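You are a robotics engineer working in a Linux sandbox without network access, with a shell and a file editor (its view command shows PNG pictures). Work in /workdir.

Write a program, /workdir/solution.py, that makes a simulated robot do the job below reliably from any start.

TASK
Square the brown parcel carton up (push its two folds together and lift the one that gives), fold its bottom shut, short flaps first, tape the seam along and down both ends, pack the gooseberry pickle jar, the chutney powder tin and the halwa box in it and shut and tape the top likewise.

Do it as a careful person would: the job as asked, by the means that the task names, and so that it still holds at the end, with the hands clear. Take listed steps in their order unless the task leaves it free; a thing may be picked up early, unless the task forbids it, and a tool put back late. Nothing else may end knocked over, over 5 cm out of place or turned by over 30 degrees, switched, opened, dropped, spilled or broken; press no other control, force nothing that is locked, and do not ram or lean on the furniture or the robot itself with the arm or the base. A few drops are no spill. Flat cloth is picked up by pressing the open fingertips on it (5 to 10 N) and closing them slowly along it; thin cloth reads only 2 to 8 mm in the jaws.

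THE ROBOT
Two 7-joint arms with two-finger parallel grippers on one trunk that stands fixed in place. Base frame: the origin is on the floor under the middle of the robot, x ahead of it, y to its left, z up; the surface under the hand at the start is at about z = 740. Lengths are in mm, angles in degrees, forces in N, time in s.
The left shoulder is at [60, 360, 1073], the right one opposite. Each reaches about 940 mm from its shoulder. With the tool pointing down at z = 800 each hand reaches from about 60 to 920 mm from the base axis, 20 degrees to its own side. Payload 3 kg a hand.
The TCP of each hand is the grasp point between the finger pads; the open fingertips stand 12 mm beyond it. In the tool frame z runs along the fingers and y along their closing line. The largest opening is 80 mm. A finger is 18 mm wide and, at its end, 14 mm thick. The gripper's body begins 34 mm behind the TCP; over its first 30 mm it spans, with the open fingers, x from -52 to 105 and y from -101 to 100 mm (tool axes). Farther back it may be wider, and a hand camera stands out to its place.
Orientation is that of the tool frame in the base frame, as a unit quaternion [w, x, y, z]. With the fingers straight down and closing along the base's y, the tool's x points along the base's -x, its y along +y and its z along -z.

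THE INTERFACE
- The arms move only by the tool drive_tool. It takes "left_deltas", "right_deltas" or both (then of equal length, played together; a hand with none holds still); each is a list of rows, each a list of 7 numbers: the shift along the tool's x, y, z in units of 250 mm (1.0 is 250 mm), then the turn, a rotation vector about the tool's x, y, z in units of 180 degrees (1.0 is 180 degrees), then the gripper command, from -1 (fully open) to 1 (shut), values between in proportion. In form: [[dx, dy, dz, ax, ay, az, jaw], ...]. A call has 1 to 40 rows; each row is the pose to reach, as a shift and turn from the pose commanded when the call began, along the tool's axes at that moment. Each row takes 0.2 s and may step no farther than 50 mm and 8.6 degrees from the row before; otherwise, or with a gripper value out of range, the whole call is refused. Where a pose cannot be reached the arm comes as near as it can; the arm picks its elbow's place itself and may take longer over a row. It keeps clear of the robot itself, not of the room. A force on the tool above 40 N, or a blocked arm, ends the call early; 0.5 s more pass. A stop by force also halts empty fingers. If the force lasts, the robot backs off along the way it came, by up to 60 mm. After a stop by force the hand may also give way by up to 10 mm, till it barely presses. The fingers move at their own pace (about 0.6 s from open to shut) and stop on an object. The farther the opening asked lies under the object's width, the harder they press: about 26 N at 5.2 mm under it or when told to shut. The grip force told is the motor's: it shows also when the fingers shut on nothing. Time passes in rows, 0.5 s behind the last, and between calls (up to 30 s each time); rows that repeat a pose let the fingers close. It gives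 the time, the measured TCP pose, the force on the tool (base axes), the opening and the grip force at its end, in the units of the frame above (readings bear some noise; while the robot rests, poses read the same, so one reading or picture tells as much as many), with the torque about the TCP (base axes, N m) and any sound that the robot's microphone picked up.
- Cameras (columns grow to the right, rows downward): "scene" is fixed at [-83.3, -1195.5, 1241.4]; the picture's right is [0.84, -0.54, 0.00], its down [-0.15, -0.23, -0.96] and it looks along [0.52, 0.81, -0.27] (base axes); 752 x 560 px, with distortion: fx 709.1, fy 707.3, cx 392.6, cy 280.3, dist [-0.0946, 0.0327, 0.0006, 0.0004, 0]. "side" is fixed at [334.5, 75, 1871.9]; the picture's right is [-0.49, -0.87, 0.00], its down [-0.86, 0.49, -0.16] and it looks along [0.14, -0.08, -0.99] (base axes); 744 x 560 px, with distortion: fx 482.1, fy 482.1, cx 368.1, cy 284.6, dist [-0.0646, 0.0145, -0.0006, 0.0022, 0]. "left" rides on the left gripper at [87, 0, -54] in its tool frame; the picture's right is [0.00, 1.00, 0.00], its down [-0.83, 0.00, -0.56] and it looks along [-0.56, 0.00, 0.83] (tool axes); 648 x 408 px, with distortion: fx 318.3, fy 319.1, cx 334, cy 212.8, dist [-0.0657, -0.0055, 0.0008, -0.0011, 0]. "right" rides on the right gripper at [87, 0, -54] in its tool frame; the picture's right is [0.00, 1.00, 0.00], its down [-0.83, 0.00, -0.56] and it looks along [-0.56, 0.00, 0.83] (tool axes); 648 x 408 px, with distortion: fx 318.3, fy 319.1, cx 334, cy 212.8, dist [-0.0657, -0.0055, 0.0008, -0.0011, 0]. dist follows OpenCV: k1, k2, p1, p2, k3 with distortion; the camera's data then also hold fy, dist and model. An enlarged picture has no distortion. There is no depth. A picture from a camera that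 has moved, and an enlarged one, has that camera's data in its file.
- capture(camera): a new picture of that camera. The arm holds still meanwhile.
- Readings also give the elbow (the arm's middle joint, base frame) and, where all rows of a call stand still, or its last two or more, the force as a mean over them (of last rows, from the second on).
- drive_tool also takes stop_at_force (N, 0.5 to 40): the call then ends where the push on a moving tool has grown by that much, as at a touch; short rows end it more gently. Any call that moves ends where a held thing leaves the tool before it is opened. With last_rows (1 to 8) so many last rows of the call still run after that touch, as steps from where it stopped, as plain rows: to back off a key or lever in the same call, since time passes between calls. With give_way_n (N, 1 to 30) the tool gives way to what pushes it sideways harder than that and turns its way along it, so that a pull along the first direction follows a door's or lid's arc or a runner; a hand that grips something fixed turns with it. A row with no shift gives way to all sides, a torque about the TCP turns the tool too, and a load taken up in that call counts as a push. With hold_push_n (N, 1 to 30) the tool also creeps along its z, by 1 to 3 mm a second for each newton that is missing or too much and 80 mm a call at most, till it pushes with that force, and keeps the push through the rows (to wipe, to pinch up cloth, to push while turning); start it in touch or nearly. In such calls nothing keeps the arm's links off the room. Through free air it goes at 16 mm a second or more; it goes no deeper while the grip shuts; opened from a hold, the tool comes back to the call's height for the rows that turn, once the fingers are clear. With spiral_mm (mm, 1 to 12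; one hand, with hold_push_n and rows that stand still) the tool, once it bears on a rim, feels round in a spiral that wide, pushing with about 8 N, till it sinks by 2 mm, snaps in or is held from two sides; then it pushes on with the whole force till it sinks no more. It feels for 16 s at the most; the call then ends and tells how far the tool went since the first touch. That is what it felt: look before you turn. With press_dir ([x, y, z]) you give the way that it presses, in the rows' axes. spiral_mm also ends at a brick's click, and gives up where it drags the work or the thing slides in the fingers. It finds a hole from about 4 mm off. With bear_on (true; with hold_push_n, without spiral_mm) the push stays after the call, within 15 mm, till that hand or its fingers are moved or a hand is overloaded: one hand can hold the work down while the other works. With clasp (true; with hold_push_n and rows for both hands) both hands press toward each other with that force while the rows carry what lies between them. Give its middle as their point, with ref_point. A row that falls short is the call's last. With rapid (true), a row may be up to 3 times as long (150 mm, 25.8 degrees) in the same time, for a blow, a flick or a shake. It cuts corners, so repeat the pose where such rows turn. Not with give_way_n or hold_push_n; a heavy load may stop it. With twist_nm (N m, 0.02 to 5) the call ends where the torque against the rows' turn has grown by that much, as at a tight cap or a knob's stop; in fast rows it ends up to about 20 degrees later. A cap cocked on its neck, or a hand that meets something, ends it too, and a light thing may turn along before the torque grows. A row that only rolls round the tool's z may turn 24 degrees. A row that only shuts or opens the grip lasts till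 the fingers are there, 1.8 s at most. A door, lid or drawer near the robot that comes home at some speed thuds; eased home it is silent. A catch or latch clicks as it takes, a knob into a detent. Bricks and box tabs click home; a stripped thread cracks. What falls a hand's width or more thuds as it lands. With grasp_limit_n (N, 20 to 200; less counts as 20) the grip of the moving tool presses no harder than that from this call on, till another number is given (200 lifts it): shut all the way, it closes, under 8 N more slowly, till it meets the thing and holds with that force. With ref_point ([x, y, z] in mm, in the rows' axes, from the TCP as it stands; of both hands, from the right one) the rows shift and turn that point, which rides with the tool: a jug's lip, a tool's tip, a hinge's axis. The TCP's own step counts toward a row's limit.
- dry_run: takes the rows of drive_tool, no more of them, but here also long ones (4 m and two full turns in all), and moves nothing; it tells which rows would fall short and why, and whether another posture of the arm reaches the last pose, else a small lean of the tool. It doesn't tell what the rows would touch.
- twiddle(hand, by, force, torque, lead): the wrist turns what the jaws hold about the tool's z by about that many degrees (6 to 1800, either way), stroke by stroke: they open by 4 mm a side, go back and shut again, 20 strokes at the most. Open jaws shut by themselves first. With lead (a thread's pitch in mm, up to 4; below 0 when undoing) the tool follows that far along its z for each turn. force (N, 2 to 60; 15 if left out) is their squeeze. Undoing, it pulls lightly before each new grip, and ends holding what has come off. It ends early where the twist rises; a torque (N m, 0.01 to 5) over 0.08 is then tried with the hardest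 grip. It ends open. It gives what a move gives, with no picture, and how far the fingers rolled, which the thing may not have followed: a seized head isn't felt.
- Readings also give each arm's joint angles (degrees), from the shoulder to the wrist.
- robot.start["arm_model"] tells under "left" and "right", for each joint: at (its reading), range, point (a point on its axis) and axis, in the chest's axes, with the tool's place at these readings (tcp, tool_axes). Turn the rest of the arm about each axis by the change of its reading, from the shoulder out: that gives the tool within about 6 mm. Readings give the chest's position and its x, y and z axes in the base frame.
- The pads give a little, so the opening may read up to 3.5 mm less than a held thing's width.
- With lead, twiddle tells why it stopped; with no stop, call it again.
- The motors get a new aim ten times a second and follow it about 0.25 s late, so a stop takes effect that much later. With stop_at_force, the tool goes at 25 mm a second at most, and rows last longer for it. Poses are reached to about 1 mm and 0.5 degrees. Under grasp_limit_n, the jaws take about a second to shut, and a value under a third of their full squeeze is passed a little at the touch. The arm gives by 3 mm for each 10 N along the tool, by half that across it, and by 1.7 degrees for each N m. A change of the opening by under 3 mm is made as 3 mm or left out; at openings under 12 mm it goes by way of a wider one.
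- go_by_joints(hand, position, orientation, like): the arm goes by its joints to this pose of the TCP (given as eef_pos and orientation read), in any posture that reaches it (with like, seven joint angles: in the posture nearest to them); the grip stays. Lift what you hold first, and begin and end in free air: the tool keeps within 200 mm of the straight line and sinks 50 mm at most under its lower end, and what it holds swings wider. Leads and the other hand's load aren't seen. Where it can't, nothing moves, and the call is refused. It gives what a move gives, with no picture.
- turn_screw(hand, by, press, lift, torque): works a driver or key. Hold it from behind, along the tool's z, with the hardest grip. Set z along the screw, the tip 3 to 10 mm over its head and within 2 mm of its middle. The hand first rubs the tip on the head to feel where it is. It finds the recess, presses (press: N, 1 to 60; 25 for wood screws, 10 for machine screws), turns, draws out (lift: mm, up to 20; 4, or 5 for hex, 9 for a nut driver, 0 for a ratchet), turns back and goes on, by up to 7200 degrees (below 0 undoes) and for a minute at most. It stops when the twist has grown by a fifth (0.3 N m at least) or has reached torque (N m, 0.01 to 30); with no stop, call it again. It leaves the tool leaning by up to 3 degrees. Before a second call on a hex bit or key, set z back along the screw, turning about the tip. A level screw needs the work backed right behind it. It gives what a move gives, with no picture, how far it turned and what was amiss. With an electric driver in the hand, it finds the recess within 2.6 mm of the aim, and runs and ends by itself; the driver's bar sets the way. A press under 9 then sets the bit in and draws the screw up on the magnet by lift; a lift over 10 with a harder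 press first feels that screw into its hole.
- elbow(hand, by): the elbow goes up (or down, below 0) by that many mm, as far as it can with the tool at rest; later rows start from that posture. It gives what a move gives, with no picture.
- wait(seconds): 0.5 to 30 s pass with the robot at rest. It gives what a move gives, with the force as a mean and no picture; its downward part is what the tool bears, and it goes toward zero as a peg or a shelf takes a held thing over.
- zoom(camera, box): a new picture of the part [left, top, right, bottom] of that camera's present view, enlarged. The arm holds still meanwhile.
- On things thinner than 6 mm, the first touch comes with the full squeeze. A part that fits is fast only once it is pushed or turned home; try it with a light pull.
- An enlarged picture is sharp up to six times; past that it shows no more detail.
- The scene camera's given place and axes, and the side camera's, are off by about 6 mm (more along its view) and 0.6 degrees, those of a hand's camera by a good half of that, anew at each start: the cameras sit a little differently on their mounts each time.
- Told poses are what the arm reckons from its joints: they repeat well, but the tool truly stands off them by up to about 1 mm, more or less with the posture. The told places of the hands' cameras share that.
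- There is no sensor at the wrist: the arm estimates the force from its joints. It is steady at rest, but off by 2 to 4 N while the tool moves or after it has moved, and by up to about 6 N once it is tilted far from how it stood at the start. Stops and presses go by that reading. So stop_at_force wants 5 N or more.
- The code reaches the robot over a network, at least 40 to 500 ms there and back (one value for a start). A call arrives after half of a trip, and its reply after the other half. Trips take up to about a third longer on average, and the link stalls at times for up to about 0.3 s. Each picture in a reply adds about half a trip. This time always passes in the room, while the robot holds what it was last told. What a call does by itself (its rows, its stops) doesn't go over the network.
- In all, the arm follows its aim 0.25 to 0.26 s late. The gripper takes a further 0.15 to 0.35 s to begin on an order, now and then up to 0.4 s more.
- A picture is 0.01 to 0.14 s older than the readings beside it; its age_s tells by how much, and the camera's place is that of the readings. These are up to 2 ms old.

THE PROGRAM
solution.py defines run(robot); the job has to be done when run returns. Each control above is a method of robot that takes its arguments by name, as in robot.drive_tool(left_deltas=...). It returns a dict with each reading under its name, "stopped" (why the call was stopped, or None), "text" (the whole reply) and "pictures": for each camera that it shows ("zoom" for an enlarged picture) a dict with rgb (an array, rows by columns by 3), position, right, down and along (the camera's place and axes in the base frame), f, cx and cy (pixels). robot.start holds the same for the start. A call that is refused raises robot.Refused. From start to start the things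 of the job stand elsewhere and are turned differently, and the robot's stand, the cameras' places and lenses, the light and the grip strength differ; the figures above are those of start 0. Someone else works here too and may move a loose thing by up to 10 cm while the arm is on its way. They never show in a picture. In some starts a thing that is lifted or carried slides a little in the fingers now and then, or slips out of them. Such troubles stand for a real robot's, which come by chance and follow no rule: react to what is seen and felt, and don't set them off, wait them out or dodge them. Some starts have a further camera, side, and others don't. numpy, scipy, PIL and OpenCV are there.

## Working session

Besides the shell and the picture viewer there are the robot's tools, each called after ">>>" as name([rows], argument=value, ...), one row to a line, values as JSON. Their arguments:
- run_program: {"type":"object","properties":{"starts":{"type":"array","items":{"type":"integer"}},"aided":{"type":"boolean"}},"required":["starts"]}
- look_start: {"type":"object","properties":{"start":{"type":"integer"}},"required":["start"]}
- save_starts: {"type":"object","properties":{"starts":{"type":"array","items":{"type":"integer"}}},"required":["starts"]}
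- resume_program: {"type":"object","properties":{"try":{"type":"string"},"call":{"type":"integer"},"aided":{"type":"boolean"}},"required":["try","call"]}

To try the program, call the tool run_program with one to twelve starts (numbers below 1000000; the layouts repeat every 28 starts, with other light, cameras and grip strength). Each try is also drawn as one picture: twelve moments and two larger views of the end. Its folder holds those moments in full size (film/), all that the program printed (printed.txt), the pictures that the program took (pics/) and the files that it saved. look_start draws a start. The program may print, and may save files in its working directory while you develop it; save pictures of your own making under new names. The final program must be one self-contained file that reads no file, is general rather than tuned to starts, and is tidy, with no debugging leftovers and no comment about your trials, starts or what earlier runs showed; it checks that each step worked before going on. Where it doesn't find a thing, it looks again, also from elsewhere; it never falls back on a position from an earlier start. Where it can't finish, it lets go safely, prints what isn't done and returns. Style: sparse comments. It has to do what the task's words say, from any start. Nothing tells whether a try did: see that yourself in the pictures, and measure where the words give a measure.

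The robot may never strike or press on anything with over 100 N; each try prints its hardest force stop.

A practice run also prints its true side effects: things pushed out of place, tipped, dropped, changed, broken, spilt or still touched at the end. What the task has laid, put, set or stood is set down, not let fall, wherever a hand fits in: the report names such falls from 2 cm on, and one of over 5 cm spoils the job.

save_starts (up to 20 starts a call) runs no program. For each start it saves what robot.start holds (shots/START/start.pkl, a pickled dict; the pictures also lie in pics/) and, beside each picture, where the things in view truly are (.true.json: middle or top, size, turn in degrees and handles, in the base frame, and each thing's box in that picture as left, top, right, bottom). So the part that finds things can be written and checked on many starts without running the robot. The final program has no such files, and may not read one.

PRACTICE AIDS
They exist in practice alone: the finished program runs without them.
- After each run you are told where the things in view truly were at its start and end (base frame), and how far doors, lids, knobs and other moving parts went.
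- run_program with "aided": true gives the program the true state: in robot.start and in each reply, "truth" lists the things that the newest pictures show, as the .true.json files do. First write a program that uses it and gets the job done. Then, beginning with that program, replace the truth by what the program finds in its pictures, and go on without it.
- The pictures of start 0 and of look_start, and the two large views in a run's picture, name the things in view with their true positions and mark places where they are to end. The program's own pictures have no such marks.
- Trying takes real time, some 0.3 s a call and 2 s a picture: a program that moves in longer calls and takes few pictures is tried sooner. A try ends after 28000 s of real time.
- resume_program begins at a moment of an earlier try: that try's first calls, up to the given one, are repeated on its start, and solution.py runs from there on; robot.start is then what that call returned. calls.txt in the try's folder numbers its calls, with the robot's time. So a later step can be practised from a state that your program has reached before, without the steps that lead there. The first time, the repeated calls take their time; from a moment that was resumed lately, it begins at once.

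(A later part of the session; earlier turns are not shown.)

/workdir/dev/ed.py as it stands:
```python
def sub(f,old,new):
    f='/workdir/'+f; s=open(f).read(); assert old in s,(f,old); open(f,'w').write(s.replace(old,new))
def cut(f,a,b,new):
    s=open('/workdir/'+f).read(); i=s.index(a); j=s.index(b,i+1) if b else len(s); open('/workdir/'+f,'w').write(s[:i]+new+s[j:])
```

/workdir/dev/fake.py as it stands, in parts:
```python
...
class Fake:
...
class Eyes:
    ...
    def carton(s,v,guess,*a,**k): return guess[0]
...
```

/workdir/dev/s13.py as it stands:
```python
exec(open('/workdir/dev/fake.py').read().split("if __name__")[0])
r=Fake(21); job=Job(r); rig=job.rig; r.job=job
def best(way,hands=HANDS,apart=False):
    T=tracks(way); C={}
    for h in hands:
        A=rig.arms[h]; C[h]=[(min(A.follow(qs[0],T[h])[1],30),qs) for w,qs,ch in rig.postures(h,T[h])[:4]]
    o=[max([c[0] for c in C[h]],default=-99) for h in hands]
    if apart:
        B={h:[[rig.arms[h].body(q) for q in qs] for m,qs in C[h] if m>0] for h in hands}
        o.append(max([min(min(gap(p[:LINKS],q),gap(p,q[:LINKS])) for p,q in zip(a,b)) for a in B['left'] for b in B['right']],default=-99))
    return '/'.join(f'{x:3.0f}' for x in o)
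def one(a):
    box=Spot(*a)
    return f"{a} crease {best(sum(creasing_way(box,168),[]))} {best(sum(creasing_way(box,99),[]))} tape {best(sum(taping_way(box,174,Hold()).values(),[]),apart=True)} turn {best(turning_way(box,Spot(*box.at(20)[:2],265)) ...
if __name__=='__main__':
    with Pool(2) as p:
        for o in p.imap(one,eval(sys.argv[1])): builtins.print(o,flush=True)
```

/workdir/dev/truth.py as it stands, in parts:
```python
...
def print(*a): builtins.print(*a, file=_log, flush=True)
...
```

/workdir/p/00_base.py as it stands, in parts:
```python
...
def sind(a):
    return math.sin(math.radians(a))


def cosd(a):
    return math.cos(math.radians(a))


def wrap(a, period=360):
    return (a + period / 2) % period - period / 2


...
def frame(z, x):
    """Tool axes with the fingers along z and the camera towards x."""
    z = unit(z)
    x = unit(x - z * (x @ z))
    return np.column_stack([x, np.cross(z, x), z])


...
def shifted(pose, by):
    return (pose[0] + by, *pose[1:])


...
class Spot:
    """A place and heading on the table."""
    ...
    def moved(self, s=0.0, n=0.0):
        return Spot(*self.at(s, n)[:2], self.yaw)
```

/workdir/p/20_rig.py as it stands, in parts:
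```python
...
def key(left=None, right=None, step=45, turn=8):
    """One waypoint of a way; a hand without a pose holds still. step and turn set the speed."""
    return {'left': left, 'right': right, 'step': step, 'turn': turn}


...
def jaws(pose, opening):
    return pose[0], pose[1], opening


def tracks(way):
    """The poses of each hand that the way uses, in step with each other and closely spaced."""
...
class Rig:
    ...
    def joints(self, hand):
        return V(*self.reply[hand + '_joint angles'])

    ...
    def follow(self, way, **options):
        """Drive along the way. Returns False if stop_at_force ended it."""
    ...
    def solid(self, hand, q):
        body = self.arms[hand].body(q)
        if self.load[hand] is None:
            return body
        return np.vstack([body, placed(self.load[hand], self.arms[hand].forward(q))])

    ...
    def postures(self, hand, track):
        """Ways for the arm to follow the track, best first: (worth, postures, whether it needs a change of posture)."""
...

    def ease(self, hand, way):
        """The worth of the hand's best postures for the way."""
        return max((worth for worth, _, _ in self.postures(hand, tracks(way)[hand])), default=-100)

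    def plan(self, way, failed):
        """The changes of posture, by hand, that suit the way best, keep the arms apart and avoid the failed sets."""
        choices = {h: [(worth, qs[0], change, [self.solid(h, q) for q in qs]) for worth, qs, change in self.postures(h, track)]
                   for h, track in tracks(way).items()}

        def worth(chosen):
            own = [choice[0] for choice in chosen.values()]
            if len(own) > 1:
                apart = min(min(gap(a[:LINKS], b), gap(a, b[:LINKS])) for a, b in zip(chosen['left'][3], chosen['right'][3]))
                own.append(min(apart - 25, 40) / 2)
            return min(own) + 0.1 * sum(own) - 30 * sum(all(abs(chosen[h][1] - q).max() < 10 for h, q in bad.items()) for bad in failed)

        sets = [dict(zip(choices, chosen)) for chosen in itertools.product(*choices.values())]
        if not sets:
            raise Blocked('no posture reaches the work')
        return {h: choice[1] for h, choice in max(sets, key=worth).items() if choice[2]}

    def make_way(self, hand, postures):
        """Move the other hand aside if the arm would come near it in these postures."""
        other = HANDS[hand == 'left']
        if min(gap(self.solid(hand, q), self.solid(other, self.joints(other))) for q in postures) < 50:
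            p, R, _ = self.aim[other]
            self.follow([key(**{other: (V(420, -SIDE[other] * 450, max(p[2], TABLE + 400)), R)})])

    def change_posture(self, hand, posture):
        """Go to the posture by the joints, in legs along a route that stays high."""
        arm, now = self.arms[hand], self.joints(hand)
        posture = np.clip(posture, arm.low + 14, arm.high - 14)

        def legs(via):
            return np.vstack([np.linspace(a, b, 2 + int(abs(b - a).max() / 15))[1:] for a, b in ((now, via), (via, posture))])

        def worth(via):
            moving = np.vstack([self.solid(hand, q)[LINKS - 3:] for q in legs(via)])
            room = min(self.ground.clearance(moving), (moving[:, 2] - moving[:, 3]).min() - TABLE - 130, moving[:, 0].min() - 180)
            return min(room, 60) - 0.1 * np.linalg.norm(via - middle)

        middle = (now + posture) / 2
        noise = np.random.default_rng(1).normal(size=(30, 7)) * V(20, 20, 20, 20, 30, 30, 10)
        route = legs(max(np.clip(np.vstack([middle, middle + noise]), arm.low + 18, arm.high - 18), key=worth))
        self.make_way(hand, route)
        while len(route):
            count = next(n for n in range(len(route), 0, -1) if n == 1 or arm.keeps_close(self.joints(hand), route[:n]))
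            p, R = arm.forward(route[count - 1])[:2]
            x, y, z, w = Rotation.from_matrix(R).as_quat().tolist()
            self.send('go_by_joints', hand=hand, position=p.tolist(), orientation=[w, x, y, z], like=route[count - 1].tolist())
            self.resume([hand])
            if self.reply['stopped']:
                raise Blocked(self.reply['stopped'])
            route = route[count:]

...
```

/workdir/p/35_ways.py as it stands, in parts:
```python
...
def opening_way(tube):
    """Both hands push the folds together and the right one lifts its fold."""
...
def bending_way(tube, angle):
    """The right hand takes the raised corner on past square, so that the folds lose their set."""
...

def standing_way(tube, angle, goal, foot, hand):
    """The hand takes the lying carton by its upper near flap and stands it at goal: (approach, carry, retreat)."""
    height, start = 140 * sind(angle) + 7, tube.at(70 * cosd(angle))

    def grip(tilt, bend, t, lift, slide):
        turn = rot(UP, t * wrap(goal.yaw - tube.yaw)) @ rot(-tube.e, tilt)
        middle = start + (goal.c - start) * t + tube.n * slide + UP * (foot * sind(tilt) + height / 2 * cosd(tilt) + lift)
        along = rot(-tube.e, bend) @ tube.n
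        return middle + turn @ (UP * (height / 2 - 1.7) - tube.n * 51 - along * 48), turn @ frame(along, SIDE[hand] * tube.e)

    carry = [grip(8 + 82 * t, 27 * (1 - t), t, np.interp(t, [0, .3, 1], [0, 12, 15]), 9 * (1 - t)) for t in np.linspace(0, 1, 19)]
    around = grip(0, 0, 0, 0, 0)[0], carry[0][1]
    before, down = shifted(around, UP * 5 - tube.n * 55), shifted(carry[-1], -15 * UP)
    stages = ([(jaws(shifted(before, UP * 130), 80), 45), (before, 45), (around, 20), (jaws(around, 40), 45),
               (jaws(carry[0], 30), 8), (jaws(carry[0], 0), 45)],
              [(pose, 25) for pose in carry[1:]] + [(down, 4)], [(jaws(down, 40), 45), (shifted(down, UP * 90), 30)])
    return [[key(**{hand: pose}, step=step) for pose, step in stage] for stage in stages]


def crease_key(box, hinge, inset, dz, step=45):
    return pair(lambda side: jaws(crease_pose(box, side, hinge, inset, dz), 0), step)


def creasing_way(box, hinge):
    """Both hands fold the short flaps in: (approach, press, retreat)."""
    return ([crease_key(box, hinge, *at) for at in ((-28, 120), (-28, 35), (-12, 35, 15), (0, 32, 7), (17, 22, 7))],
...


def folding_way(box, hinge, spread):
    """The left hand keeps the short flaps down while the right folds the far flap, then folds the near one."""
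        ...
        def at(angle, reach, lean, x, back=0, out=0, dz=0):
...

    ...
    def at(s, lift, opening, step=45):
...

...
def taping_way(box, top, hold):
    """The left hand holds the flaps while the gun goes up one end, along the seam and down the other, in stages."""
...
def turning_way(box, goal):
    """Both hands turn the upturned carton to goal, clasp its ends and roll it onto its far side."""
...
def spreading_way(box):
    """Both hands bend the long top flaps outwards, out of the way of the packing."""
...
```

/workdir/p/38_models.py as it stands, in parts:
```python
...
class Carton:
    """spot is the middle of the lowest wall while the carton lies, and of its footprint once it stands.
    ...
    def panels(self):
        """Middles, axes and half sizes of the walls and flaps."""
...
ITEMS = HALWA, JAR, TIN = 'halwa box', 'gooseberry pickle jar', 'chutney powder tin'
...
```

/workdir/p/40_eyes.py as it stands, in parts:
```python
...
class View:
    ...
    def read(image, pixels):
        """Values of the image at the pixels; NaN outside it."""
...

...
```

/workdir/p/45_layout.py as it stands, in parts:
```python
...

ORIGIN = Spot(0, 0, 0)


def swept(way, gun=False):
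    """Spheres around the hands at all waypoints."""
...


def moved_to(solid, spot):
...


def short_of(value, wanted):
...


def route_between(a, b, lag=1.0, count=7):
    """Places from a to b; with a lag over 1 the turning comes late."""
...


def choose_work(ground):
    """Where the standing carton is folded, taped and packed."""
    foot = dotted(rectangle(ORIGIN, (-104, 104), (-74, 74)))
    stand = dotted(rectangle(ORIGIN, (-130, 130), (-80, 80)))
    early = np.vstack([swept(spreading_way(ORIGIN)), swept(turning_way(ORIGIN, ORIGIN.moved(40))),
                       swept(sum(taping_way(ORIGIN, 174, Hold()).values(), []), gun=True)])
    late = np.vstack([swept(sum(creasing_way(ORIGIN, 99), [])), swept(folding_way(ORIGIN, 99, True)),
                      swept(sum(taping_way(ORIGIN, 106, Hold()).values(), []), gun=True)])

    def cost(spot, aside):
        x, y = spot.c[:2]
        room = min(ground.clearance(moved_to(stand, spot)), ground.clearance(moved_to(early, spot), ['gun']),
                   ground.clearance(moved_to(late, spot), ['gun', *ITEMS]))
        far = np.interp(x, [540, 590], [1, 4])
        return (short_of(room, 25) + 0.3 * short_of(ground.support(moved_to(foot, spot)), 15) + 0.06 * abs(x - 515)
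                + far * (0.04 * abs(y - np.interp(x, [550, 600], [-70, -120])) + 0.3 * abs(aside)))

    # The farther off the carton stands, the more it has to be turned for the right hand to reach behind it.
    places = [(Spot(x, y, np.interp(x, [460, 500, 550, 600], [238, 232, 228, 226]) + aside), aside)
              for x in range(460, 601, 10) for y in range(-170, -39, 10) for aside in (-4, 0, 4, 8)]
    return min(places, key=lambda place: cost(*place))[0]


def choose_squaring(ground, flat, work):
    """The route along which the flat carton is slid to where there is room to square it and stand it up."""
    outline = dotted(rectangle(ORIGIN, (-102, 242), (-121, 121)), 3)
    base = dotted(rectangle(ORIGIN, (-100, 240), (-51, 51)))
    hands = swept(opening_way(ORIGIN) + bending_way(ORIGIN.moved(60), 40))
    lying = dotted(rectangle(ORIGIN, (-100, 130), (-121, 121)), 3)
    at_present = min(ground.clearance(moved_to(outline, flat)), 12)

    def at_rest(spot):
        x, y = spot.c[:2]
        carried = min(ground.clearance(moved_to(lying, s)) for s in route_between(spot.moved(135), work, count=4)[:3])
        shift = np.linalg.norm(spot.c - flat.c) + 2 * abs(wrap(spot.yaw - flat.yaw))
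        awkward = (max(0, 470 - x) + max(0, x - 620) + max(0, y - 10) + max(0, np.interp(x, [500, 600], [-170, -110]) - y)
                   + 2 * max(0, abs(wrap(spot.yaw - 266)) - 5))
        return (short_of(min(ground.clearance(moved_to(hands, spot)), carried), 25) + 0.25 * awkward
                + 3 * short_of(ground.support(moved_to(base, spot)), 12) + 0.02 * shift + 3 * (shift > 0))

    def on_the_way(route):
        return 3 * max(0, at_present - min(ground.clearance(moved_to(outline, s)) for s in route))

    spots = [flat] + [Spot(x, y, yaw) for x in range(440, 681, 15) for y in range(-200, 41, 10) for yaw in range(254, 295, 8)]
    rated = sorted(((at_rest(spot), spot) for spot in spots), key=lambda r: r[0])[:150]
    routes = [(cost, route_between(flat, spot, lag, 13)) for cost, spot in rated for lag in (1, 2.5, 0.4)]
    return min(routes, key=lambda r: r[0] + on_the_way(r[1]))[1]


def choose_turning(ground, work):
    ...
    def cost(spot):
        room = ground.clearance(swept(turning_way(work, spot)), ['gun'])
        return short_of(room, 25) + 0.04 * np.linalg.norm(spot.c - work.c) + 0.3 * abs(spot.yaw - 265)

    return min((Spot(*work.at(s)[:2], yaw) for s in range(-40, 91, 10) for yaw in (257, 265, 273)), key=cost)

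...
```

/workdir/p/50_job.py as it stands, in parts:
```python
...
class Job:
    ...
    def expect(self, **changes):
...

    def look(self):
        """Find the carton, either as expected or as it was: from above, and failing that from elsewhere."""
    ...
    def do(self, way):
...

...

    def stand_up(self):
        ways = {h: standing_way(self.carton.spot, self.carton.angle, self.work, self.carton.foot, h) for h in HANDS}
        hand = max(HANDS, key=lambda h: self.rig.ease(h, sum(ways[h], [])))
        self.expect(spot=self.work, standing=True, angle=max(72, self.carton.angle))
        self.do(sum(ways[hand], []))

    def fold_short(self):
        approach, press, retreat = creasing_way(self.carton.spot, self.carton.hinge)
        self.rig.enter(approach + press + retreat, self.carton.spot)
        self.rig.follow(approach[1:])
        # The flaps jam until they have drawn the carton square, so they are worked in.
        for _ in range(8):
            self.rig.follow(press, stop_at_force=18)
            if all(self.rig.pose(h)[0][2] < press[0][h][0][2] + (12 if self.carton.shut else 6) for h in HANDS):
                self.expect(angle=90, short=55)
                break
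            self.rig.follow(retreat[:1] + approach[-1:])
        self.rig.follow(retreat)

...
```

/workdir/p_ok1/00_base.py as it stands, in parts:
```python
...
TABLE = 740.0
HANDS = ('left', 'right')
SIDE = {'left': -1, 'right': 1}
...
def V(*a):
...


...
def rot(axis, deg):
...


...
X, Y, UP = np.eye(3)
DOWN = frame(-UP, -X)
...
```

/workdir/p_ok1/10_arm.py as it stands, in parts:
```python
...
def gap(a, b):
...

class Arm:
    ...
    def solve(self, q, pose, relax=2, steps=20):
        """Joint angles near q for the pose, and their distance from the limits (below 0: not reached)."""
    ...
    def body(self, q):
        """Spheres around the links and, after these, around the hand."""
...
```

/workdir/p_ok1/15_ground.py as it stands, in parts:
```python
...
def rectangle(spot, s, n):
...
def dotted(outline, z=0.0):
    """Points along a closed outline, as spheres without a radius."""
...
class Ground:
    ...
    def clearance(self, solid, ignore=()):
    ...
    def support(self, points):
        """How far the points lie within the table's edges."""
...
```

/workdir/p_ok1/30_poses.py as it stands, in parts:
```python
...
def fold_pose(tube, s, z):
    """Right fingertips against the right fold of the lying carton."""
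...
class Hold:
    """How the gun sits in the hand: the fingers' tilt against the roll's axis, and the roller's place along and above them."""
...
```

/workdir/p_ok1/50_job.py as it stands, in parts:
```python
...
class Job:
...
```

```bash
cd /workdir && export OMP_NUM_THREADS=1 && python3 - <<'EOF'
exec(open('dev/ed.py').read())
cut('p/45_layout.py','def choose_work(ground):','def choose_squaring','''def choose_work(ground):
    """Where the standing carton is folded, taped and packed."""
    foot = dotted(rectangle(ORIGIN, (-104, 104), (-74, 74)))
    skewed = dotted(np.array([ORIGIN.at(s * 102 + n * 26, -n * 68) for s, n in ((-1, -1), (1, -1), (1, 1), (-1, 1))]))
    early = np.vstack([swept(spreading_way(ORIGIN)), swept(turning_way(ORIGIN, Spot(40, 0, 32))),
                       swept(sum(taping_way(ORIGIN, 174, Hold()).values(), []), gun=True)])
    late = np.vstack([swept(sum(creasing_way(ORIGIN, 99), [])), swept(folding_way(ORIGIN, 99, True)),
                      swept(sum(taping_way(ORIGIN, 106, Hold()).values(), []), gun=True)])

    def cost(spot, aside):
        x, y = spot.c[:2]
        room = min(ground.clearance(moved_to(early, spot), ['gun']), ground.clearance(moved_to(late, spot), ['gun', *ITEMS]))
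        awkward = (0.06 * abs(x - 515) + 0.2 * max(0, -130 - y)
                   + np.interp(x, [540, 590], [1, 5]) * (0.04 * abs(y - np.interp(x, [550, 590], [-70, -112])) + 0.4 * abs(aside)))
        return (short_of(room, 25) + short_of(ground.clearance(moved_to(np.vstack([foot, skewed]), spot)), 20)
                + 0.3 * short_of(ground.support(moved_to(foot, spot)), 15) + awkward)

    # The farther off the carton stands, the more it has to be turned for the right hand to reach behind it.
    places = [(Spot(x, y, np.interp(x, [460, 500, 550, 590], [238, 232, 228, 226]) + aside), aside)
              for x in range(460, 591, 10) for y in range(-170, -39, 10) for aside in (-4, 0, 4) if x < 565 or aside == 0]
    return min(places, key=lambda place: cost(*place))[0]


''')
EOF
cat dev/ed.py; python3 - <<'EOF'
exec(open('/workdir/dev/fake.py').read().split("if __name__")[0])
c=Carton(Spot(0,0,0),72,True)
m,a,h=c.panels()
builtins.print(m[[0,3,6,9]].round())
EOF
```

```text
def sub(f,old,new):
    f='/workdir/'+f; s=open(f).read(); assert old in s,(f,old); open(f,'w').write(s.replace(old,new))
def cut(f,a,b,new):
    s=open('/workdir/'+f).read(); i=s.index(a); j=s.index(b,i+1) if b else len(s); open('/workdir/'+f,'w').write(s[:i]+new+s[j:])
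[[ -22.  -68.  861.]
 [  22.   68.  861.]
 [-102.    1.  861.]
 [ 102.   -1.  861.]]
```

```bash
cd /workdir && export OMP_NUM_THREADS=1 && sed -i 's/n \* 26, -n \* 68/n * 26, n * 68/' p/45_layout.py && time timeout 570 python3 dev/fake.py > /tmp/fake.txt 2>&1; cat /tmp/fake.txt | cut -c1-170
```

```text
0: flat(438.7,-8.5,277.0) -> (470.0,10.0,294.0) work(520.0,-110.0,230.4) edge 288
0  square the carton FAILED no posture suits the work [l22j4]ll[l6j7][l6j7][l6j7][l6j7]
1: flat(391.9,-189.4,267.0) -> (455.0,-160.0,262.0) work(460.0,-120.0,242.0) edge 250
1  stand the carton on its top FAILED no posture suits the work [o6]l[o6]l[o6]l[o6]l[o6]l
2: flat(589.4,-202.4,293.0) -> (515.0,-160.0,270.0) work(540.0,-170.0,228.8) edge 392
2  stand the carton on its top FAILED no posture suits the work [o6]l[o6]l[o6]l[o6]l[o6]l
3: flat(571.2,-184.4,329.0) -> (530.0,-120.0,270.0) work(490.0,-130.0,233.5) edge 356
   3 stand the carton o L  43 R  41 gap  22 room 164 jumps        999  [ 376. -288.  961.][ 420. -450. 1216.]
4: flat(632.0,-99.8,287.0) -> (605.0,-50.0,262.0) work(520.0,-80.0,230.4) edge 388
   6 tape the bottom    L  31 R  28 gap  17 room  48 jumps [r11j3]r[o15]r  210  [ 475. -134.  946.][ 570.  -20. 1102.]
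  11 pack the gooseberr L  28 R  47 gap  99 room   8 jumps        999  
  15 tape the top       L  29 R  19 gap  17 room  54 jumps [o14]ll[o13]rrr  263  [ 475. -134.  877.][ 570.  -20. 1033.]
5: flat(623.9,-68.4,267.0) -> (470.0,-40.0,262.0) work(520.0,-130.0,230.4) edge 388
  15 tape the top       L  34 R  24 gap  17 room  71 jumps [o13 l14j7]r[l14j7]l  218  [ 475. -184.  877.][ 570.  -70. 1033.]
6: flat(477.8,-137.7,264.0) -> (515.0,-160.0,262.0) work(490.0,-170.0,233.5) edge 292
6  stand the carton on its top FAILED no posture suits the work [o7]l[o7]l[o7]l[o7]l[o7]ll
7: flat(638.0,-56.2,271.0) -> (620.0,-70.0,270.0) work(520.0,-110.0,234.4) edge 400
8: flat(590.0,-10.0,270.0) -> (590.0,-10.0,270.0) work(540.0,-90.0,228.8) edge 408
  15 tape the top       L  33 R  28 gap  17 room  71 jumps [o13]ll[o13]rr  222  [ 494. -143.  877.][ 592.  -31. 1033.]
9: flat(548.3,-78.2,280.0) -> (545.0,-80.0,270.0) work(530.0,-130.0,229.6) edge 392
10: flat(584.7,-77.5,322.0) -> (590.0,-80.0,270.0) work(520.0,-130.0,230.4) edge 396
11: flat(547.2,-85.4,281.0) -> (545.0,-50.0,270.0) work(520.0,-70.0,230.4) edge 396
  15 tape the top       L  28 R  23 gap  17 room  62 jumps [o14]ll[o13]rrr  263  [ 475. -124.  877.][ 570.  -10. 1033.]
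12: flat(528.2,-242.8,238.0) -> (455.0,-180.0,262.0) work(460.0,-170.0,234.0) edge 305
12  stand the carton on its top FAILED no posture suits the work [o5]l[o5]l[o5]l[o5]l[o5]l
13: flat(657.1,-116.6,297.0) -> (620.0,-80.0,262.0) work(560.0,-130.0,227.5) edge 444
   7 turn the carton ov L  25 R  10 gap  27 room  27 jumps        999  [ 471.    8. 1216.][ 471. -372. 1216.]
  11 pack the gooseberr L  36 R  52 gap  63 room   8 jumps        999  
  15 tape the top       L  30 R  29 gap  17 room  70 jumps [o13]l[o14]l[o14]l[o14]rr  224  [ 513. -182.  877.][ 613.  -72. 1033.]
14: flat(540.0,-210.0,270.0) -> (500.0,-170.0,270.0) work(500.0,-170.0,232.0) edge 360
14  stand the carton on its top FAILED no posture suits the work [o6]l[o6]l[o6]l[o6]l[o6]l
15: flat(590.0,-60.0,270.0) -> (605.0,-60.0,270.0) work(530.0,-70.0,229.6) edge 396
   6 tape the bottom    L  31 R  28 gap  17 room  45 jumps [r11j3]r[o15]r  210  [ 485. -123.  946.][ 581.  -10. 1102.]
  15 tape the top       L  30 R  27 gap  17 room  45 jumps [o14]ll[o13]rrr  249  [ 485. -123.  877.][ 581.  -10. 1033.]
16: flat(525.3,-205.2,280.0) -> (515.0,-140.0,270.0) work(490.0,-130.0,233.5) edge 340
16  stand the carton on its top FAILED no posture suits the work [o5]l[o5]l[o0]l[o0]l[o0]l
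17: flat(558.0,-127.4,272.0) -> (558.0,-127.4,272.0) work(520.0,-130.0,234.4) edge 404
  15 tape the top       L  31 R  32 gap  17 room  58 jumps [l13j7 o13]r[l13j7]l  252  [ 479. -187.  877.][ 566.  -66. 1033.]
18: flat(540.0,-110.0,270.0) -> (540.0,-110.0,270.0) work(490.0,-100.0,233.5) edge 356
   6 tape the bottom    L  28 R  20 gap  17 room  60 jumps [o13]l[o13]rrr  283  [ 448. -156.  946.][ 537.  -37. 1102.]
19: flat(697.2,-31.6,259.0) -> (620.0,-20.0,262.0) work(590.0,-110.0,226.0) edge 508
  11 pack the gooseberr L  34 R  57 gap 123 room   8 jumps        999  
20: flat(648.4,-151.2,299.0) -> (620.0,-100.0,270.0) work(580.0,-110.0,226.5) edge 448
21: flat(490.0,-10.0,270.0) -> (490.0,-10.0,270.0) work(520.0,-110.0,230.4) edge 312
21  stand the carton on its bottom FAILED no posture reaches the work [r0j4]
22: flat(503.8,-124.9,283.0) -> (440.0,-70.0,286.0) work(580.0,-130.0,226.5) edge 344
22  stand the carton on its top FAILED no posture suits the work [o5]ll[o6]l[o6]l[o6]ll[o6]l
23: flat(540.0,-160.0,270.0) -> (470.0,-170.0,270.0) work(540.0,-130.0,224.8) edge 356
23  stand the carton on its top FAILED no posture suits the work [o5]l[o5]l[o5]l[o5]l[o5]l
24: flat(687.8,-136.1,257.0) -> (530.0,-150.0,262.0) work(570.0,-130.0,227.0) edge 448
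   3 stand the carton o L  19 R  46 gap  25 room 186 jumps        999  [ 354. -295.  961.][ 420. -450. 1216.]
25: flat(637.9,-185.6,273.0) -> (590.0,-110.0,270.0) work(580.0,-120.0,226.5) edge 440
26: flat(690.0,-160.0,270.0) -> (530.0,-170.0,270.0) work(590.0,-170.0,226.0) edge 484
26  stand the carton on its top FAILED no posture suits the work [o6 l33j4]l[o6 l33j4]l[o6 l33j4]l[o6 l33j4]l[o6 l33j4]l
27: flat(491.0,2.6,272.0) -> (470.0,-20.0,270.0) work(520.0,-110.0,230.4) edge 356
27  stand the carton on its bottom FAILED no posture reaches the work [r0j4]
real	6m10.401s
user	12m2.191s
sys	0m0.240s
```

```bash
cd /workdir && export OMP_NUM_THREADS=1 && cat > dev/s15.py <<'EOF'
exec(open('/workdir/dev/fake.py').read().split("if __name__")[0])
r=Fake(21); job=Job(r); rig=job.rig; r.job=job
builtins.print(rig.arms['left'].low,rig.arms['left'].high,rig.arms['right'].low,rig.arms['right'].high)
def best(way,hands=HANDS):
    T=tracks(way); C={}
    for h in hands:
        A=rig.arms[h]; C[h]=[(min(A.follow(qs[0],T[h])[1],30),qs) for w,qs,ch in rig.postures(h,T[h])[:4]]
    return '/'.join(f'{max([c[0] for c in C[h]],default=-99):3.0f}' for h in hands)
def one(a):
    f=Spot(*a); work=Spot(520,-110,230)
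    st=[best(sum(standing_way(f.moved(135),62,work,121,h),[]),[h]) for h in HANDS]
    return f"{a} open {best(opening_way(f))} bend {best(bending_way(f.moved(60),40))} stand {'/'.join(st)}"
if __name__=='__main__':
    with Pool(2) as p:
        for o in p.imap(one,eval(sys.argv[1])): builtins.print(o,flush=True)
EOF
python3 dev/s15.py "[(x,y,a) for x in (455,500,560,620) for y in (10,-80,-170) for a in (262,270,282,294)]"
```

```text
[-164.  -99. -164.   27. -164.  -33. -209.] [164.  99. 164. 174. 164. 179. 119.] [-164.  -99. -164.   27. -164.  -33. -209.] [164.  99. 164. 174. 164. 179. 119.]
(455, 10, 262) open  24/ 17 bend  30/ 13 stand  30/ -3
(455, 10, 270) open   4/ 23 bend  23/ 18 stand  30/  4
(455, 10, 282) open  17/ 30 bend  11/ 29 stand  30/  0
(455, 10, 294) open   7/ 30 bend -19/ 30 stand  30/ -9
(455, -80, 262) open  16/ 14 bend  26/ 16 stand  30/-145
(455, -80, 270) open  12/ 20 bend  22/ 22 stand  30/-99
(455, -80, 282) open  15/ 30 bend  12/ 26 stand  30/-99
(455, -80, 294) open   4/ 30 bend   9/ 30 stand  30/-99
(455, -170, 262) open  16/ 14 bend  30/ 17 stand  30/-99
(455, -170, 270) open  17/ 17 bend  28/ 22 stand  30/-99
(455, -170, 282) open  17/ 24 bend  15/ 22 stand  30/-99
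(455, -170, 294) open   4/ 30 bend  12/ 28 stand -99/  5
(500, 10, 262) open  29/ 25 bend  30/ 19 stand  30/  2
(500, 10, 270) open  19/ 30 bend  29/ 26 stand  30/  4
(500, 10, 282) open  13/ 28 bend  15/ 30 stand  30/  7
(500, 10, 294) open  14/ 30 bend   6/ 30 stand  30/ -1
(500, -80, 262) open  25/ 22 bend  30/ 18 stand  30/ -7
(500, -80, 270) open  15/ 17 bend  30/ 25 stand  30/-11
(500, -80, 282) open  17/ 30 bend  20/ 30 stand  30/-14
(500, -80, 294) open  11/ 30 bend  15/ 30 stand  30/  0
(500, -170, 262) open  20/ 19 bend  30/ 20 stand  30/-99
(500, -170, 270) open  13/ 25 bend  25/ 25 stand  30/-99
(500, -170, 282) open  17/ 30 bend  17/ 30 stand  26/ -5
(500, -170, 294) open  10/ 30 bend  16/ 30 stand -99/ 10
(560, 10, 262) open  30/ 30 bend  30/ 30 stand  30/  9
(560, 10, 270) open  29/ 30 bend  30/ 30 stand  30/ 13
(560, 10, 282) open  14/ 30 bend  26/ 30 stand  30/ 10
(560, 10, 294) open  17/ 30 bend  12/ 30 stand  30/  4
(560, -80, 262) open  26/ 29 bend  30/ 29 stand  30/  5
(560, -80, 270) open  22/ 30 bend  30/ 30 stand  30/  6
(560, -80, 282) open  17/ 30 bend  25/ 30 stand  30/ -1
(560, -80, 294) open  17/ 30 bend   8/ 30 stand  30/  7
(560, -170, 262) open  23/ 30 bend  30/ 30 stand  30/ -2
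(560, -170, 270) open  15/ 30 bend  26/ 30 stand  30/-10
(560, -170, 282) open  21/ 30 bend  14/ 30 stand  10/  0
(560, -170, 294) open  19/ 30 bend   0/ 30 stand -99/ 16
(620, 10, 262) open  30/ 30 bend  30/ 30 stand  30/ 17
(620, 10, 270) open  28/ 30 bend  30/ 30 stand  30/ 21
(620, 10, 282) open  17/ 30 bend  30/ 30 stand  30/ 10
(620, 10, 294) open  18/ 30 bend  23/ 30 stand  30/  8
(620, -80, 262) open  27/ 30 bend  30/ 30 stand  30/ 14
(620, -80, 270) open  25/ 30 bend  30/ 30 stand  30/  9
(620, -80, 282) open  13/ 30 bend  23/ 30 stand  30/  4
(620, -80, 294) open  19/ 30 bend  10/ 30 stand   8/ 11
(620, -170, 262) open  23/ 30 bend  29/ 30 stand  30/  7
(620, -170, 270) open  16/ 30 bend  22/ 30 stand  30/  1
(620, -170, 282) open  10/ 30 bend  13/ 30 stand -99/  6
(620, -170, 294) open  20/ 30 bend  17/ 30 stand -99/ 16
```

```bash
cd /workdir && export OMP_NUM_THREADS=1 && python3 - <<'EOF'
exec(open('dev/ed.py').read())
cut('p/20_rig.py','    def ease(self, hand, way):','    def plan(self','')
cut('p/20_rig.py','    def make_way(self','    def change_posture','''    def make_way(self, hand, postures):
        """Move the other hand aside while the arm would come near it in these postures."""
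        other, solids = HANDS[hand == 'left'], [self.solid(hand, q) for q in postures]
        for x, aside in ((420, 450), (380, 580), (300, 700)):
            p, R, _ = self.aim[other]
            if -SIDE[other] * p[1] < aside - 10 and min(gap(solid, self.solid(other, self.joints(other))) for solid in solids) < 60:
                self.follow([key(**{other: (V(x, -SIDE[other] * aside, max(p[2], TABLE + 400)), R)})])

''')
cut('p/50_job.py','    def stand_up(self):','    def fold_short','''    def stand_up(self):
        self.expect(spot=self.work, standing=True, angle=max(72, self.carton.angle))
        self.do(standing_way(self.carton.spot, self.carton.angle, self.work, self.carton.foot))

''')
cut('p/35_ways.py','def standing_way','def crease_key','''def standing_way(tube, angle, goal, foot):
    """The left hand takes the lying carton by its upper near flap and stands it at goal."""
    height, start = 140 * sind(angle) + 7, tube.at(70 * cosd(angle))

    def grip(tilt, bend, t, lift, slide):
        turn = rot(UP, t * wrap(goal.yaw - tube.yaw)) @ rot(-tube.e, tilt)
        middle = start + (goal.c - start) * t + tube.n * slide + UP * (foot * sind(tilt) + height / 2 * cosd(tilt) + lift)
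        along = rot(-tube.e, bend) @ tube.n
        return middle + turn @ (UP * (height / 2 - 1.7) - tube.n * 51 - along * 48), turn @ frame(along, -tube.e)

    carry = [grip(8 + 82 * t, 27 * (1 - t), t, np.interp(t, [0, .3, 1], [0, 12, 15]), 9 * (1 - t)) for t in np.linspace(0, 1, 19)]
    around = grip(0, 0, 0, 0, 0)[0], carry[0][1]
    before, down = shifted(around, UP * 5 - tube.n * 55), shifted(carry[-1], -15 * UP)
    way = [key(jaws(shifted(before, UP * 130), 80)), key(before), key(around, step=20), key(jaws(around, 40)),
           key(jaws(carry[0], 30), step=8), key(jaws(carry[0], 0))]
    return way + [key(pose, step=25) for pose in carry[1:]] + [key(down, step=4), key(jaws(down, 40)), key(shifted(down, UP * 90), step=30)]


''')
sub('p/45_layout.py','for yaw in range(254, 295, 8)]','for yaw in (256, 262, 270, 276)]')
sub('p/45_layout.py','+ 2 * max(0, abs(wrap(spot.yaw - 266)) - 5))','+ 3 * max(0, abs(wrap(spot.yaw - 266)) - 5))')
EOF
grep -n "ease(" p/*.py; time timeout 570 python3 dev/fake.py -l8 0 1 2 6 12 14 16 21 22 23 26 27 > /tmp/fake.txt 2>&1; cat /tmp/fake.txt | cut -c1-170
```

```text
0: flat(438.7,-8.5,277.0) -> (440.0,30.0,256.0) work(520.0,-110.0,230.4) edge 288
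   1 push the carton op L  21 R  10 gap  95 room  10 jumps [r8j7]rr  209  
1: flat(391.9,-189.4,267.0) -> (455.0,-160.0,262.0) work(460.0,-120.0,242.0) edge 250
1  stand the carton on its top FAILED no posture suits the work [o6]l[o6]l[o6]l[o6]l[o6]l
2: flat(589.4,-202.4,293.0) -> (515.0,-160.0,270.0) work(540.0,-170.0,228.8) edge 392
2  stand the carton on its top FAILED no posture suits the work [o8]l[o8]l[o8]l[o8]l[o8]l
6: flat(477.8,-137.7,264.0) -> (515.0,-160.0,262.0) work(490.0,-170.0,233.5) edge 292
6  stand the carton on its top FAILED no posture suits the work [o7]l[o7]l[o7]l[o7]l[o7]ll
12: flat(528.2,-242.8,238.0) -> (455.0,-180.0,262.0) work(460.0,-170.0,234.0) edge 305
12  stand the carton on its top FAILED no posture suits the work [o5]l[o5]l[o5]l[o5]l[o5]l
14: flat(540.0,-210.0,270.0) -> (500.0,-170.0,270.0) work(500.0,-170.0,232.0) edge 360
14  stand the carton on its top FAILED no posture suits the work [o6]l[o6]l[o6]l[o6]l[o6]l
16: flat(525.3,-205.2,280.0) -> (515.0,-140.0,270.0) work(490.0,-130.0,233.5) edge 340
16  stand the carton on its top FAILED no posture suits the work [o5]l[o5]l[o5]l[o5]l[o5]l
21: flat(490.0,-10.0,270.0) -> (490.0,-10.0,270.0) work(520.0,-110.0,230.4) edge 312
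22: flat(503.8,-124.9,283.0) -> (455.0,-110.0,256.0) work(580.0,-130.0,226.5) edge 344
   3 stand the carton o L   2 R  35 gap  22 room  87 jumps        999  [ 265. -236.  961.][ 300. -700. 1216.]
   6 tape the bottom    L  21 R  20 gap  17 room  45 jumps [r10j3]r[o14]lr  191  [ 532. -181.  946.][ 634.  -73. 1102.]
23: flat(540.0,-160.0,270.0) -> (470.0,-170.0,270.0) work(540.0,-130.0,224.8) edge 356
23  stand the carton on its top FAILED no posture suits the work [o5]l[o5]l[o5]l[o5]l[o5]l
26: flat(690.0,-160.0,270.0) -> (530.0,-170.0,270.0) work(590.0,-170.0,226.0) edge 484
26  stand the carton on its top FAILED no posture suits the work [o8 l33j4]l[o8 l33j4]l[o8 l33j4]l[o8 l33j4]l[o8 l33j4]l
27: flat(491.0,2.6,272.0) -> (470.0,-20.0,270.0) work(520.0,-110.0,230.4) edge 356
real	1m45.484s
user	3m21.940s
sys	0m0.176s
```

```bash
cd /workdir && export OMP_NUM_THREADS=1 && cat > dev/s15.py <<'EOF'
exec(open('/workdir/dev/fake.py').read().split("if __name__")[0])
r=Fake(21); job=Job(r); rig=job.rig; r.job=job
B=rig.arms['right']; qr=B.solve(rig.joints('right'),(V(380,-580,1216),DOWN),relax=20,steps=60)[0]; RB=B.body(qr)
def one(a):
    f=Spot(*a); work=Spot(500,-130,232); A=rig.arms['left']; o=''
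    for ang,foot in((62,121),(88,53)):
        way=standing_way(f,ang,work,foot); T=tracks(way)['left']
        C=[(min(A.follow(qs[0],T)[1],30),min(gap(A.body(q),RB) for q in qs)) for w,qs,ch in rig.postures('left',T)[:4]]
        o+=' %4.0f/%3.0f'%max(C,key=lambda c:min(c[0],c[1]/2),default=(-99,-99))
    return f"{a}{o}"
if __name__=='__main__':
    with Pool(2) as p:
        L=list(p.imap(one,eval(sys.argv[1])))
        for i in range(0,len(L),3): builtins.print(' | '.join(L[i:i+3]))
EOF
python3 dev/s15.py "[(x,y,a) for x in (430,470,510,560,620) for y in (-100,-160,-200,-240,-300) for a in (256,266,276)]"
```

```text
(430, -100, 256)   29/136   25/167 | (430, -100, 266)   30/ 76   30/106 | (430, -100, 276)   30/ 17   30/ 45
(430, -160, 256)   30/ 78   30/108 | (430, -160, 266)   30/ 17   30/ 46 | (430, -160, 276)   30/-38   30/-13
(430, -200, 256)   30/ 39   30/ 69 | (430, -200, 266)   30/-21   30/  7 | (430, -200, 276)   30/-65   30/-50
(430, -240, 256)   30/  1   30/ 30 | (430, -240, 266)   30/-56   30/-31 | (430, -240, 276)   30/-61   30/-75
(430, -300, 256)   30/-53   30/-26 | (430, -300, 266)   30/-67   30/-76 | (430, -300, 276)   30/-84   30/-84
(470, -100, 256)   30/146   27/176 | (470, -100, 266)   30/ 86   30/115 | (470, -100, 276)   30/ 33   30/ 58
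(470, -160, 256)   30/ 89   30/119 | (470, -160, 266)   30/ 31   30/ 59 | (470, -160, 276)   30/-12   30/  6
(470, -200, 256)   30/ 52   30/ 82 | (470, -200, 266)   30/ -2   30/ 23 | (470, -200, 276)   30/-29   30/-21
(470, -240, 256)   30/ 18   30/ 46 | (470, -240, 266)   30/-27   30/ -8 | (470, -240, 276)   30/-31   30/-35
(470, -300, 256)   30/-23   30/ -1 | (470, -300, 266)   30/-35   30/-36 | (470, -300, 276)   30/-48   30/-50
(510, -100, 256)   30/160   30/189 | (510, -100, 266)   30/103   30/130 | (510, -100, 276)   30/ 58   30/ 78
(510, -160, 256)   30/107   30/135 | (510, -160, 266)   30/ 54   30/ 79 | (510, -160, 276)   30/ 22   30/ 35
(510, -200, 256)   30/ 74   30/101 | (510, -200, 266)   30/ 28   30/ 48 | (510, -200, 276)   30/ 10   30/ 14
(510, -240, 256)   30/ 44   30/ 70 | (510, -240, 266)   30/  9   30/ 23 | (510, -240, 276)   30/  2   30/  5
(510, -300, 256)   30/ 13   30/ 31 | (510, -300, 266)   30/ -3   30/  4 | (510, -300, 276)   30/ -9   30/-11
(560, -100, 256)   30/184   30/212 | (560, -100, 266)   30/132   30/157 | (560, -100, 276)   30/ 96   30/112
(560, -160, 256)   30/136   30/163 | (560, -160, 266)   30/ 91   30/112 | (560, -160, 276)   30/ 68   30/ 77
(560, -200, 256)   30/108   30/133 | (560, -200, 266)   30/ 70   30/ 87 | (560, -200, 276)   30/ 59   30/ 61
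(560, -240, 256)   30/ 84   30/107 | (560, -240, 266)   30/ 56   30/ 67 | (560, -240, 276)   30/ 48   30/ 55
(560, -300, 256)   30/ 61   30/ 76 | (560, -300, 266)   30/ 43   30/ 53 | (560, -300, 276)   30/ 41   30/ 38
(620, -100, 256)   30/221   30/248 | (620, -100, 266)   30/175   30/197 | (620, -100, 276)   30/147   30/159
(620, -160, 256)   30/180   30/204 | (620, -160, 266)   30/142   30/159 | (620, -160, 276)   30/125   30/131
(620, -200, 256)   30/156   30/179 | (620, -200, 266)   30/125   30/139 | (620, -200, 276)   30/119   30/120
(620, -240, 256)   30/137   30/157 | (620, -240, 266)   30/115   30/124 | (620, -240, 276)   30/106   30/111
(620, -300, 256)   30/119   30/133 | (620, -300, 266)   30/100   30/111 | (620, -300, 276)   21/ 94   30/ 97
```

```bash
cd /workdir && export OMP_NUM_THREADS=1 && python3 - <<'EOF'
exec(open('dev/ed.py').read())
sub('p/35_ways.py','def standing_way','''def sliding_way(tube, angle, by):
    """The right fingers push the lying carton to the left by its upper corner."""
    def at(s, dz, step):
        return key(right=jaws(fold_pose(tube, 102 + 140 * cosd(angle) + s, 140 * sind(angle) + dz), 80), step=step)

    return [at(25, 120, 45), at(25, -15, 30), at(-by, -15, 12), at(20 - by, 0, 20), at(20 - by, 120, 45)]


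def standing_way''')
sub('p/45_layout.py','def choose_work(ground):','''def wrist_room(tube, angle):
    """How far the left wrist stays from the right shoulder as it reaches for the lying carton."""
    return gap(swept(standing_way(tube, angle, tube, 121)[:2]), RIGHT_SHOULDER)


def choose_work(ground):''')
sub('p/45_layout.py','ORIGIN = Spot(0, 0, 0)\n','ORIGIN = Spot(0, 0, 0)\nRIGHT_SHOULDER = np.array([(60, -360, 1073, 125), (60, -360, 973, 65), (60, -360, 873, 65)], float)\n')
sub('p/45_layout.py','for s in route_between(spot.moved(135), work, count=4)[:3])','for s in [spot.moved(135)] + route_between(spot.moved(60), work, count=3)[:2])')
sub('p/45_layout.py','''        return short_of(room, 25) + 0.04 * np.linalg.norm(spot.c - work.c) + 0.3 * abs(spot.yaw - 265)

    return min((Spot(*work.at(s)[:2], yaw) for s in range(-40, 91, 10) for yaw in (257, 265, 273)), key=cost)''','''        return (short_of(room, 25) + short_of(wrist_room(spot.moved(0, 35), 90), 50)
                + 0.04 * np.linalg.norm(spot.c - work.c) + 0.3 * abs(spot.yaw - 262))

    return min((Spot(*work.at(s)[:2], yaw) for s in range(-40, 91, 10) for yaw in (250, 256, 262, 270)), key=cost)''')
sub('p/50_job.py','''    def stand_up(self):
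''','''    def stand_up(self):
        tube, angle = self.carton.spot, self.carton.angle
        by = next((by for by in range(0, 170, 10) if wrist_room(tube.moved(-by), angle) > 35), 170)
        if by and not self.carton.shut:
            self.expect(spot=tube.moved(-by - 5))
            self.do(sliding_way(tube, angle, by + 5))
            self.look()
''')
EOF
python3 - <<'EOF'
exec(open('/workdir/dev/fake.py').read().split("if __name__")[0])
for x in (430,470,510,560):
    builtins.print([[round(wrist_room(Spot(x,y,a),62)) for a in (256,266,276)] for y in (-100,-160,-200,-240,-300)])
EOF
time timeout 570 python3 dev/fake.py -l8 0 1 2 6 12 14 16 22 23 26 > /tmp/fake.txt 2>&1; cat /tmp/fake.txt | cut -c1-170
```

```text
[[139, 88, 29], [82, 30, -27], [45, -8, -61], [9, -44, -91], [-44, -91, -108]]
[[152, 93, 37], [95, 37, -16], [58, 1, -47], [21, -34, -73], [-30, -76, -86]]
[[163, 104, 52], [107, 51, 4], [71, 17, -24], [37, -14, -44], [-10, -49, -54]]
[[181, 125, 79], [129, 76, 37], [96, 46, 14], [65, 20, -2], [25, -7, -9]]
0: flat(438.7,-8.5,277.0) -> (455.0,10.0,256.0) work(520.0,-110.0,230.4) edge 288
1: flat(391.9,-189.4,267.0) -> (455.0,-160.0,262.0) work(460.0,-120.0,242.0) edge 250
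   7 turn the carton ov L  23 R   2 gap 129 room  -7 jumps        999  
2: flat(589.4,-202.4,293.0) -> (515.0,-160.0,270.0) work(540.0,-170.0,228.8) edge 392
6: flat(477.8,-137.7,264.0) -> (515.0,-160.0,262.0) work(490.0,-170.0,233.5) edge 292
12: flat(528.2,-242.8,238.0) -> (455.0,-180.0,262.0) work(460.0,-170.0,234.0) edge 305
12  fold the short bottom flaps FAILED no posture suits the work [r10j4][r10j4][r10j4][r10j4][r10j4]
14: flat(540.0,-210.0,270.0) -> (500.0,-170.0,270.0) work(500.0,-170.0,232.0) edge 360
   6 tape the bottom    L  33 R  34 gap  17 room  61 jumps [r11j1]r[l14j7]lr  115  [ 457. -225.  946.][ 548. -108. 1102.]
16: flat(525.3,-205.2,280.0) -> (515.0,-140.0,270.0) work(490.0,-130.0,233.5) edge 340
22: flat(503.8,-124.9,283.0) -> (455.0,-130.0,256.0) work(580.0,-130.0,226.5) edge 344
   6 tape the bottom    L  21 R  20 gap  17 room  45 jumps [r10j3]r[o14]lr  190  [ 532. -181.  946.][ 634.  -73. 1102.]
23: flat(540.0,-160.0,270.0) -> (470.0,-170.0,270.0) work(540.0,-130.0,224.8) edge 356
26: flat(690.0,-160.0,270.0) -> (530.0,-170.0,270.0) work(590.0,-170.0,226.0) edge 484
26  stand the carton on its top FAILED no posture suits the work [l34j4]l[l34j3]ll[l34j4]ll[l34j4]l[l34j3]l
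real	1m40.121s
user	3m13.915s
sys	0m0.135s
```

```bash
cd /workdir && export OMP_NUM_THREADS=1 && python3 dev/s13.py "[(460,-170,238),(460,-170,242),(470,-170,237),(480,-170,235),(480,-170,239),(490,-170,233),(500,-170,232),(460,-140,238),(460,-140,242),(460,-120,238),(460,-120,242),(540,-170,229),(560,-160,227.5),(570,-150,227),(550,-170,228),(580,-130,226.5),(590,-110,226)]"; python3 -c "
import numpy as np
for x,y,a in [(460,-170,238),(460,-170,242),(470,-170,237),(480,-170,235),(480,-170,239),(490,-170,233),(500,-170,232),(460,-140,238),(460,-140,242),(460,-120,238),(460,-120,242)]:
    print(x,y,a,round(np.hypot(x+362*np.cos(np.radians(a))-60,y+362*np.sin(np.radians(a))+360)))"
```

```text
(460, -170, 238) crease  30/ -1  30/  9 tape  30/ 30/ 16 turn  30/ -2
(460, -170, 242) crease  30/  3  30/  3 tape  28/ 30/  8 turn  30/  3
(470, -170, 237) crease  30/  1  30/ 10 tape  30/ 30/ 16 turn  30/  0
(480, -170, 235) crease  30/  1  30/ 14 tape  30/ 30/ 18 turn  30/  1
(480, -170, 239) crease  30/  4  30/  7 tape  30/ 30/ 10 turn  30/  4
(490, -170, 233) crease  30/  3  30/ 15 tape  30/ 30/ 20 turn  30/  1
(500, -170, 232) crease  30/  4  30/ 16 tape  30/ 30/ 21 turn  30/  3
(460, -140, 238) crease  30/  3  30/ 13 tape  28/ 30/ 23 turn  30/-99
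(460, -140, 242) crease  30/  2  30/  9 tape  25/ 30/ 14 turn  30/  2
(460, -120, 238) crease  30/  6  30/ 13 tape  26/ 30/ 28 turn  30/-99
(460, -120, 242) crease  30/  2  30/ 13 tape  24/ 30/ 18 turn  30/  2
(540, -170, 229) crease  30/  9  30/ 20 tape  30/ 30/ 21 turn  29/  8
(560, -160, 227.5) crease  30/ 12  30/ 15 tape  30/ 30/ 25 turn  28/ 11
(570, -150, 227) crease  29/ 14  30/ 17 tape  30/ 30/ 24 turn  28/ 12
(550, -170, 228) crease  30/ 10  30/ 20 tape  30/ 30/ 22 turn  29/  9
(580, -130, 226.5) crease  26/ 17  30/ 20 tape  30/ 28/ 23 turn  26/ 15
(590, -110, 226) crease  21/ 21  27/ 23 tape  30/ 20/ 40 turn  22/ 17
460 -170 238 239
460 -170 242 264
470 -170 237 241
480 -170 235 238
480 -170 239 263
490 -170 233 234
500 -170 232 237
460 -140 238 226
460 -140 242 251
460 -120 238 219
460 -120 242 243
```

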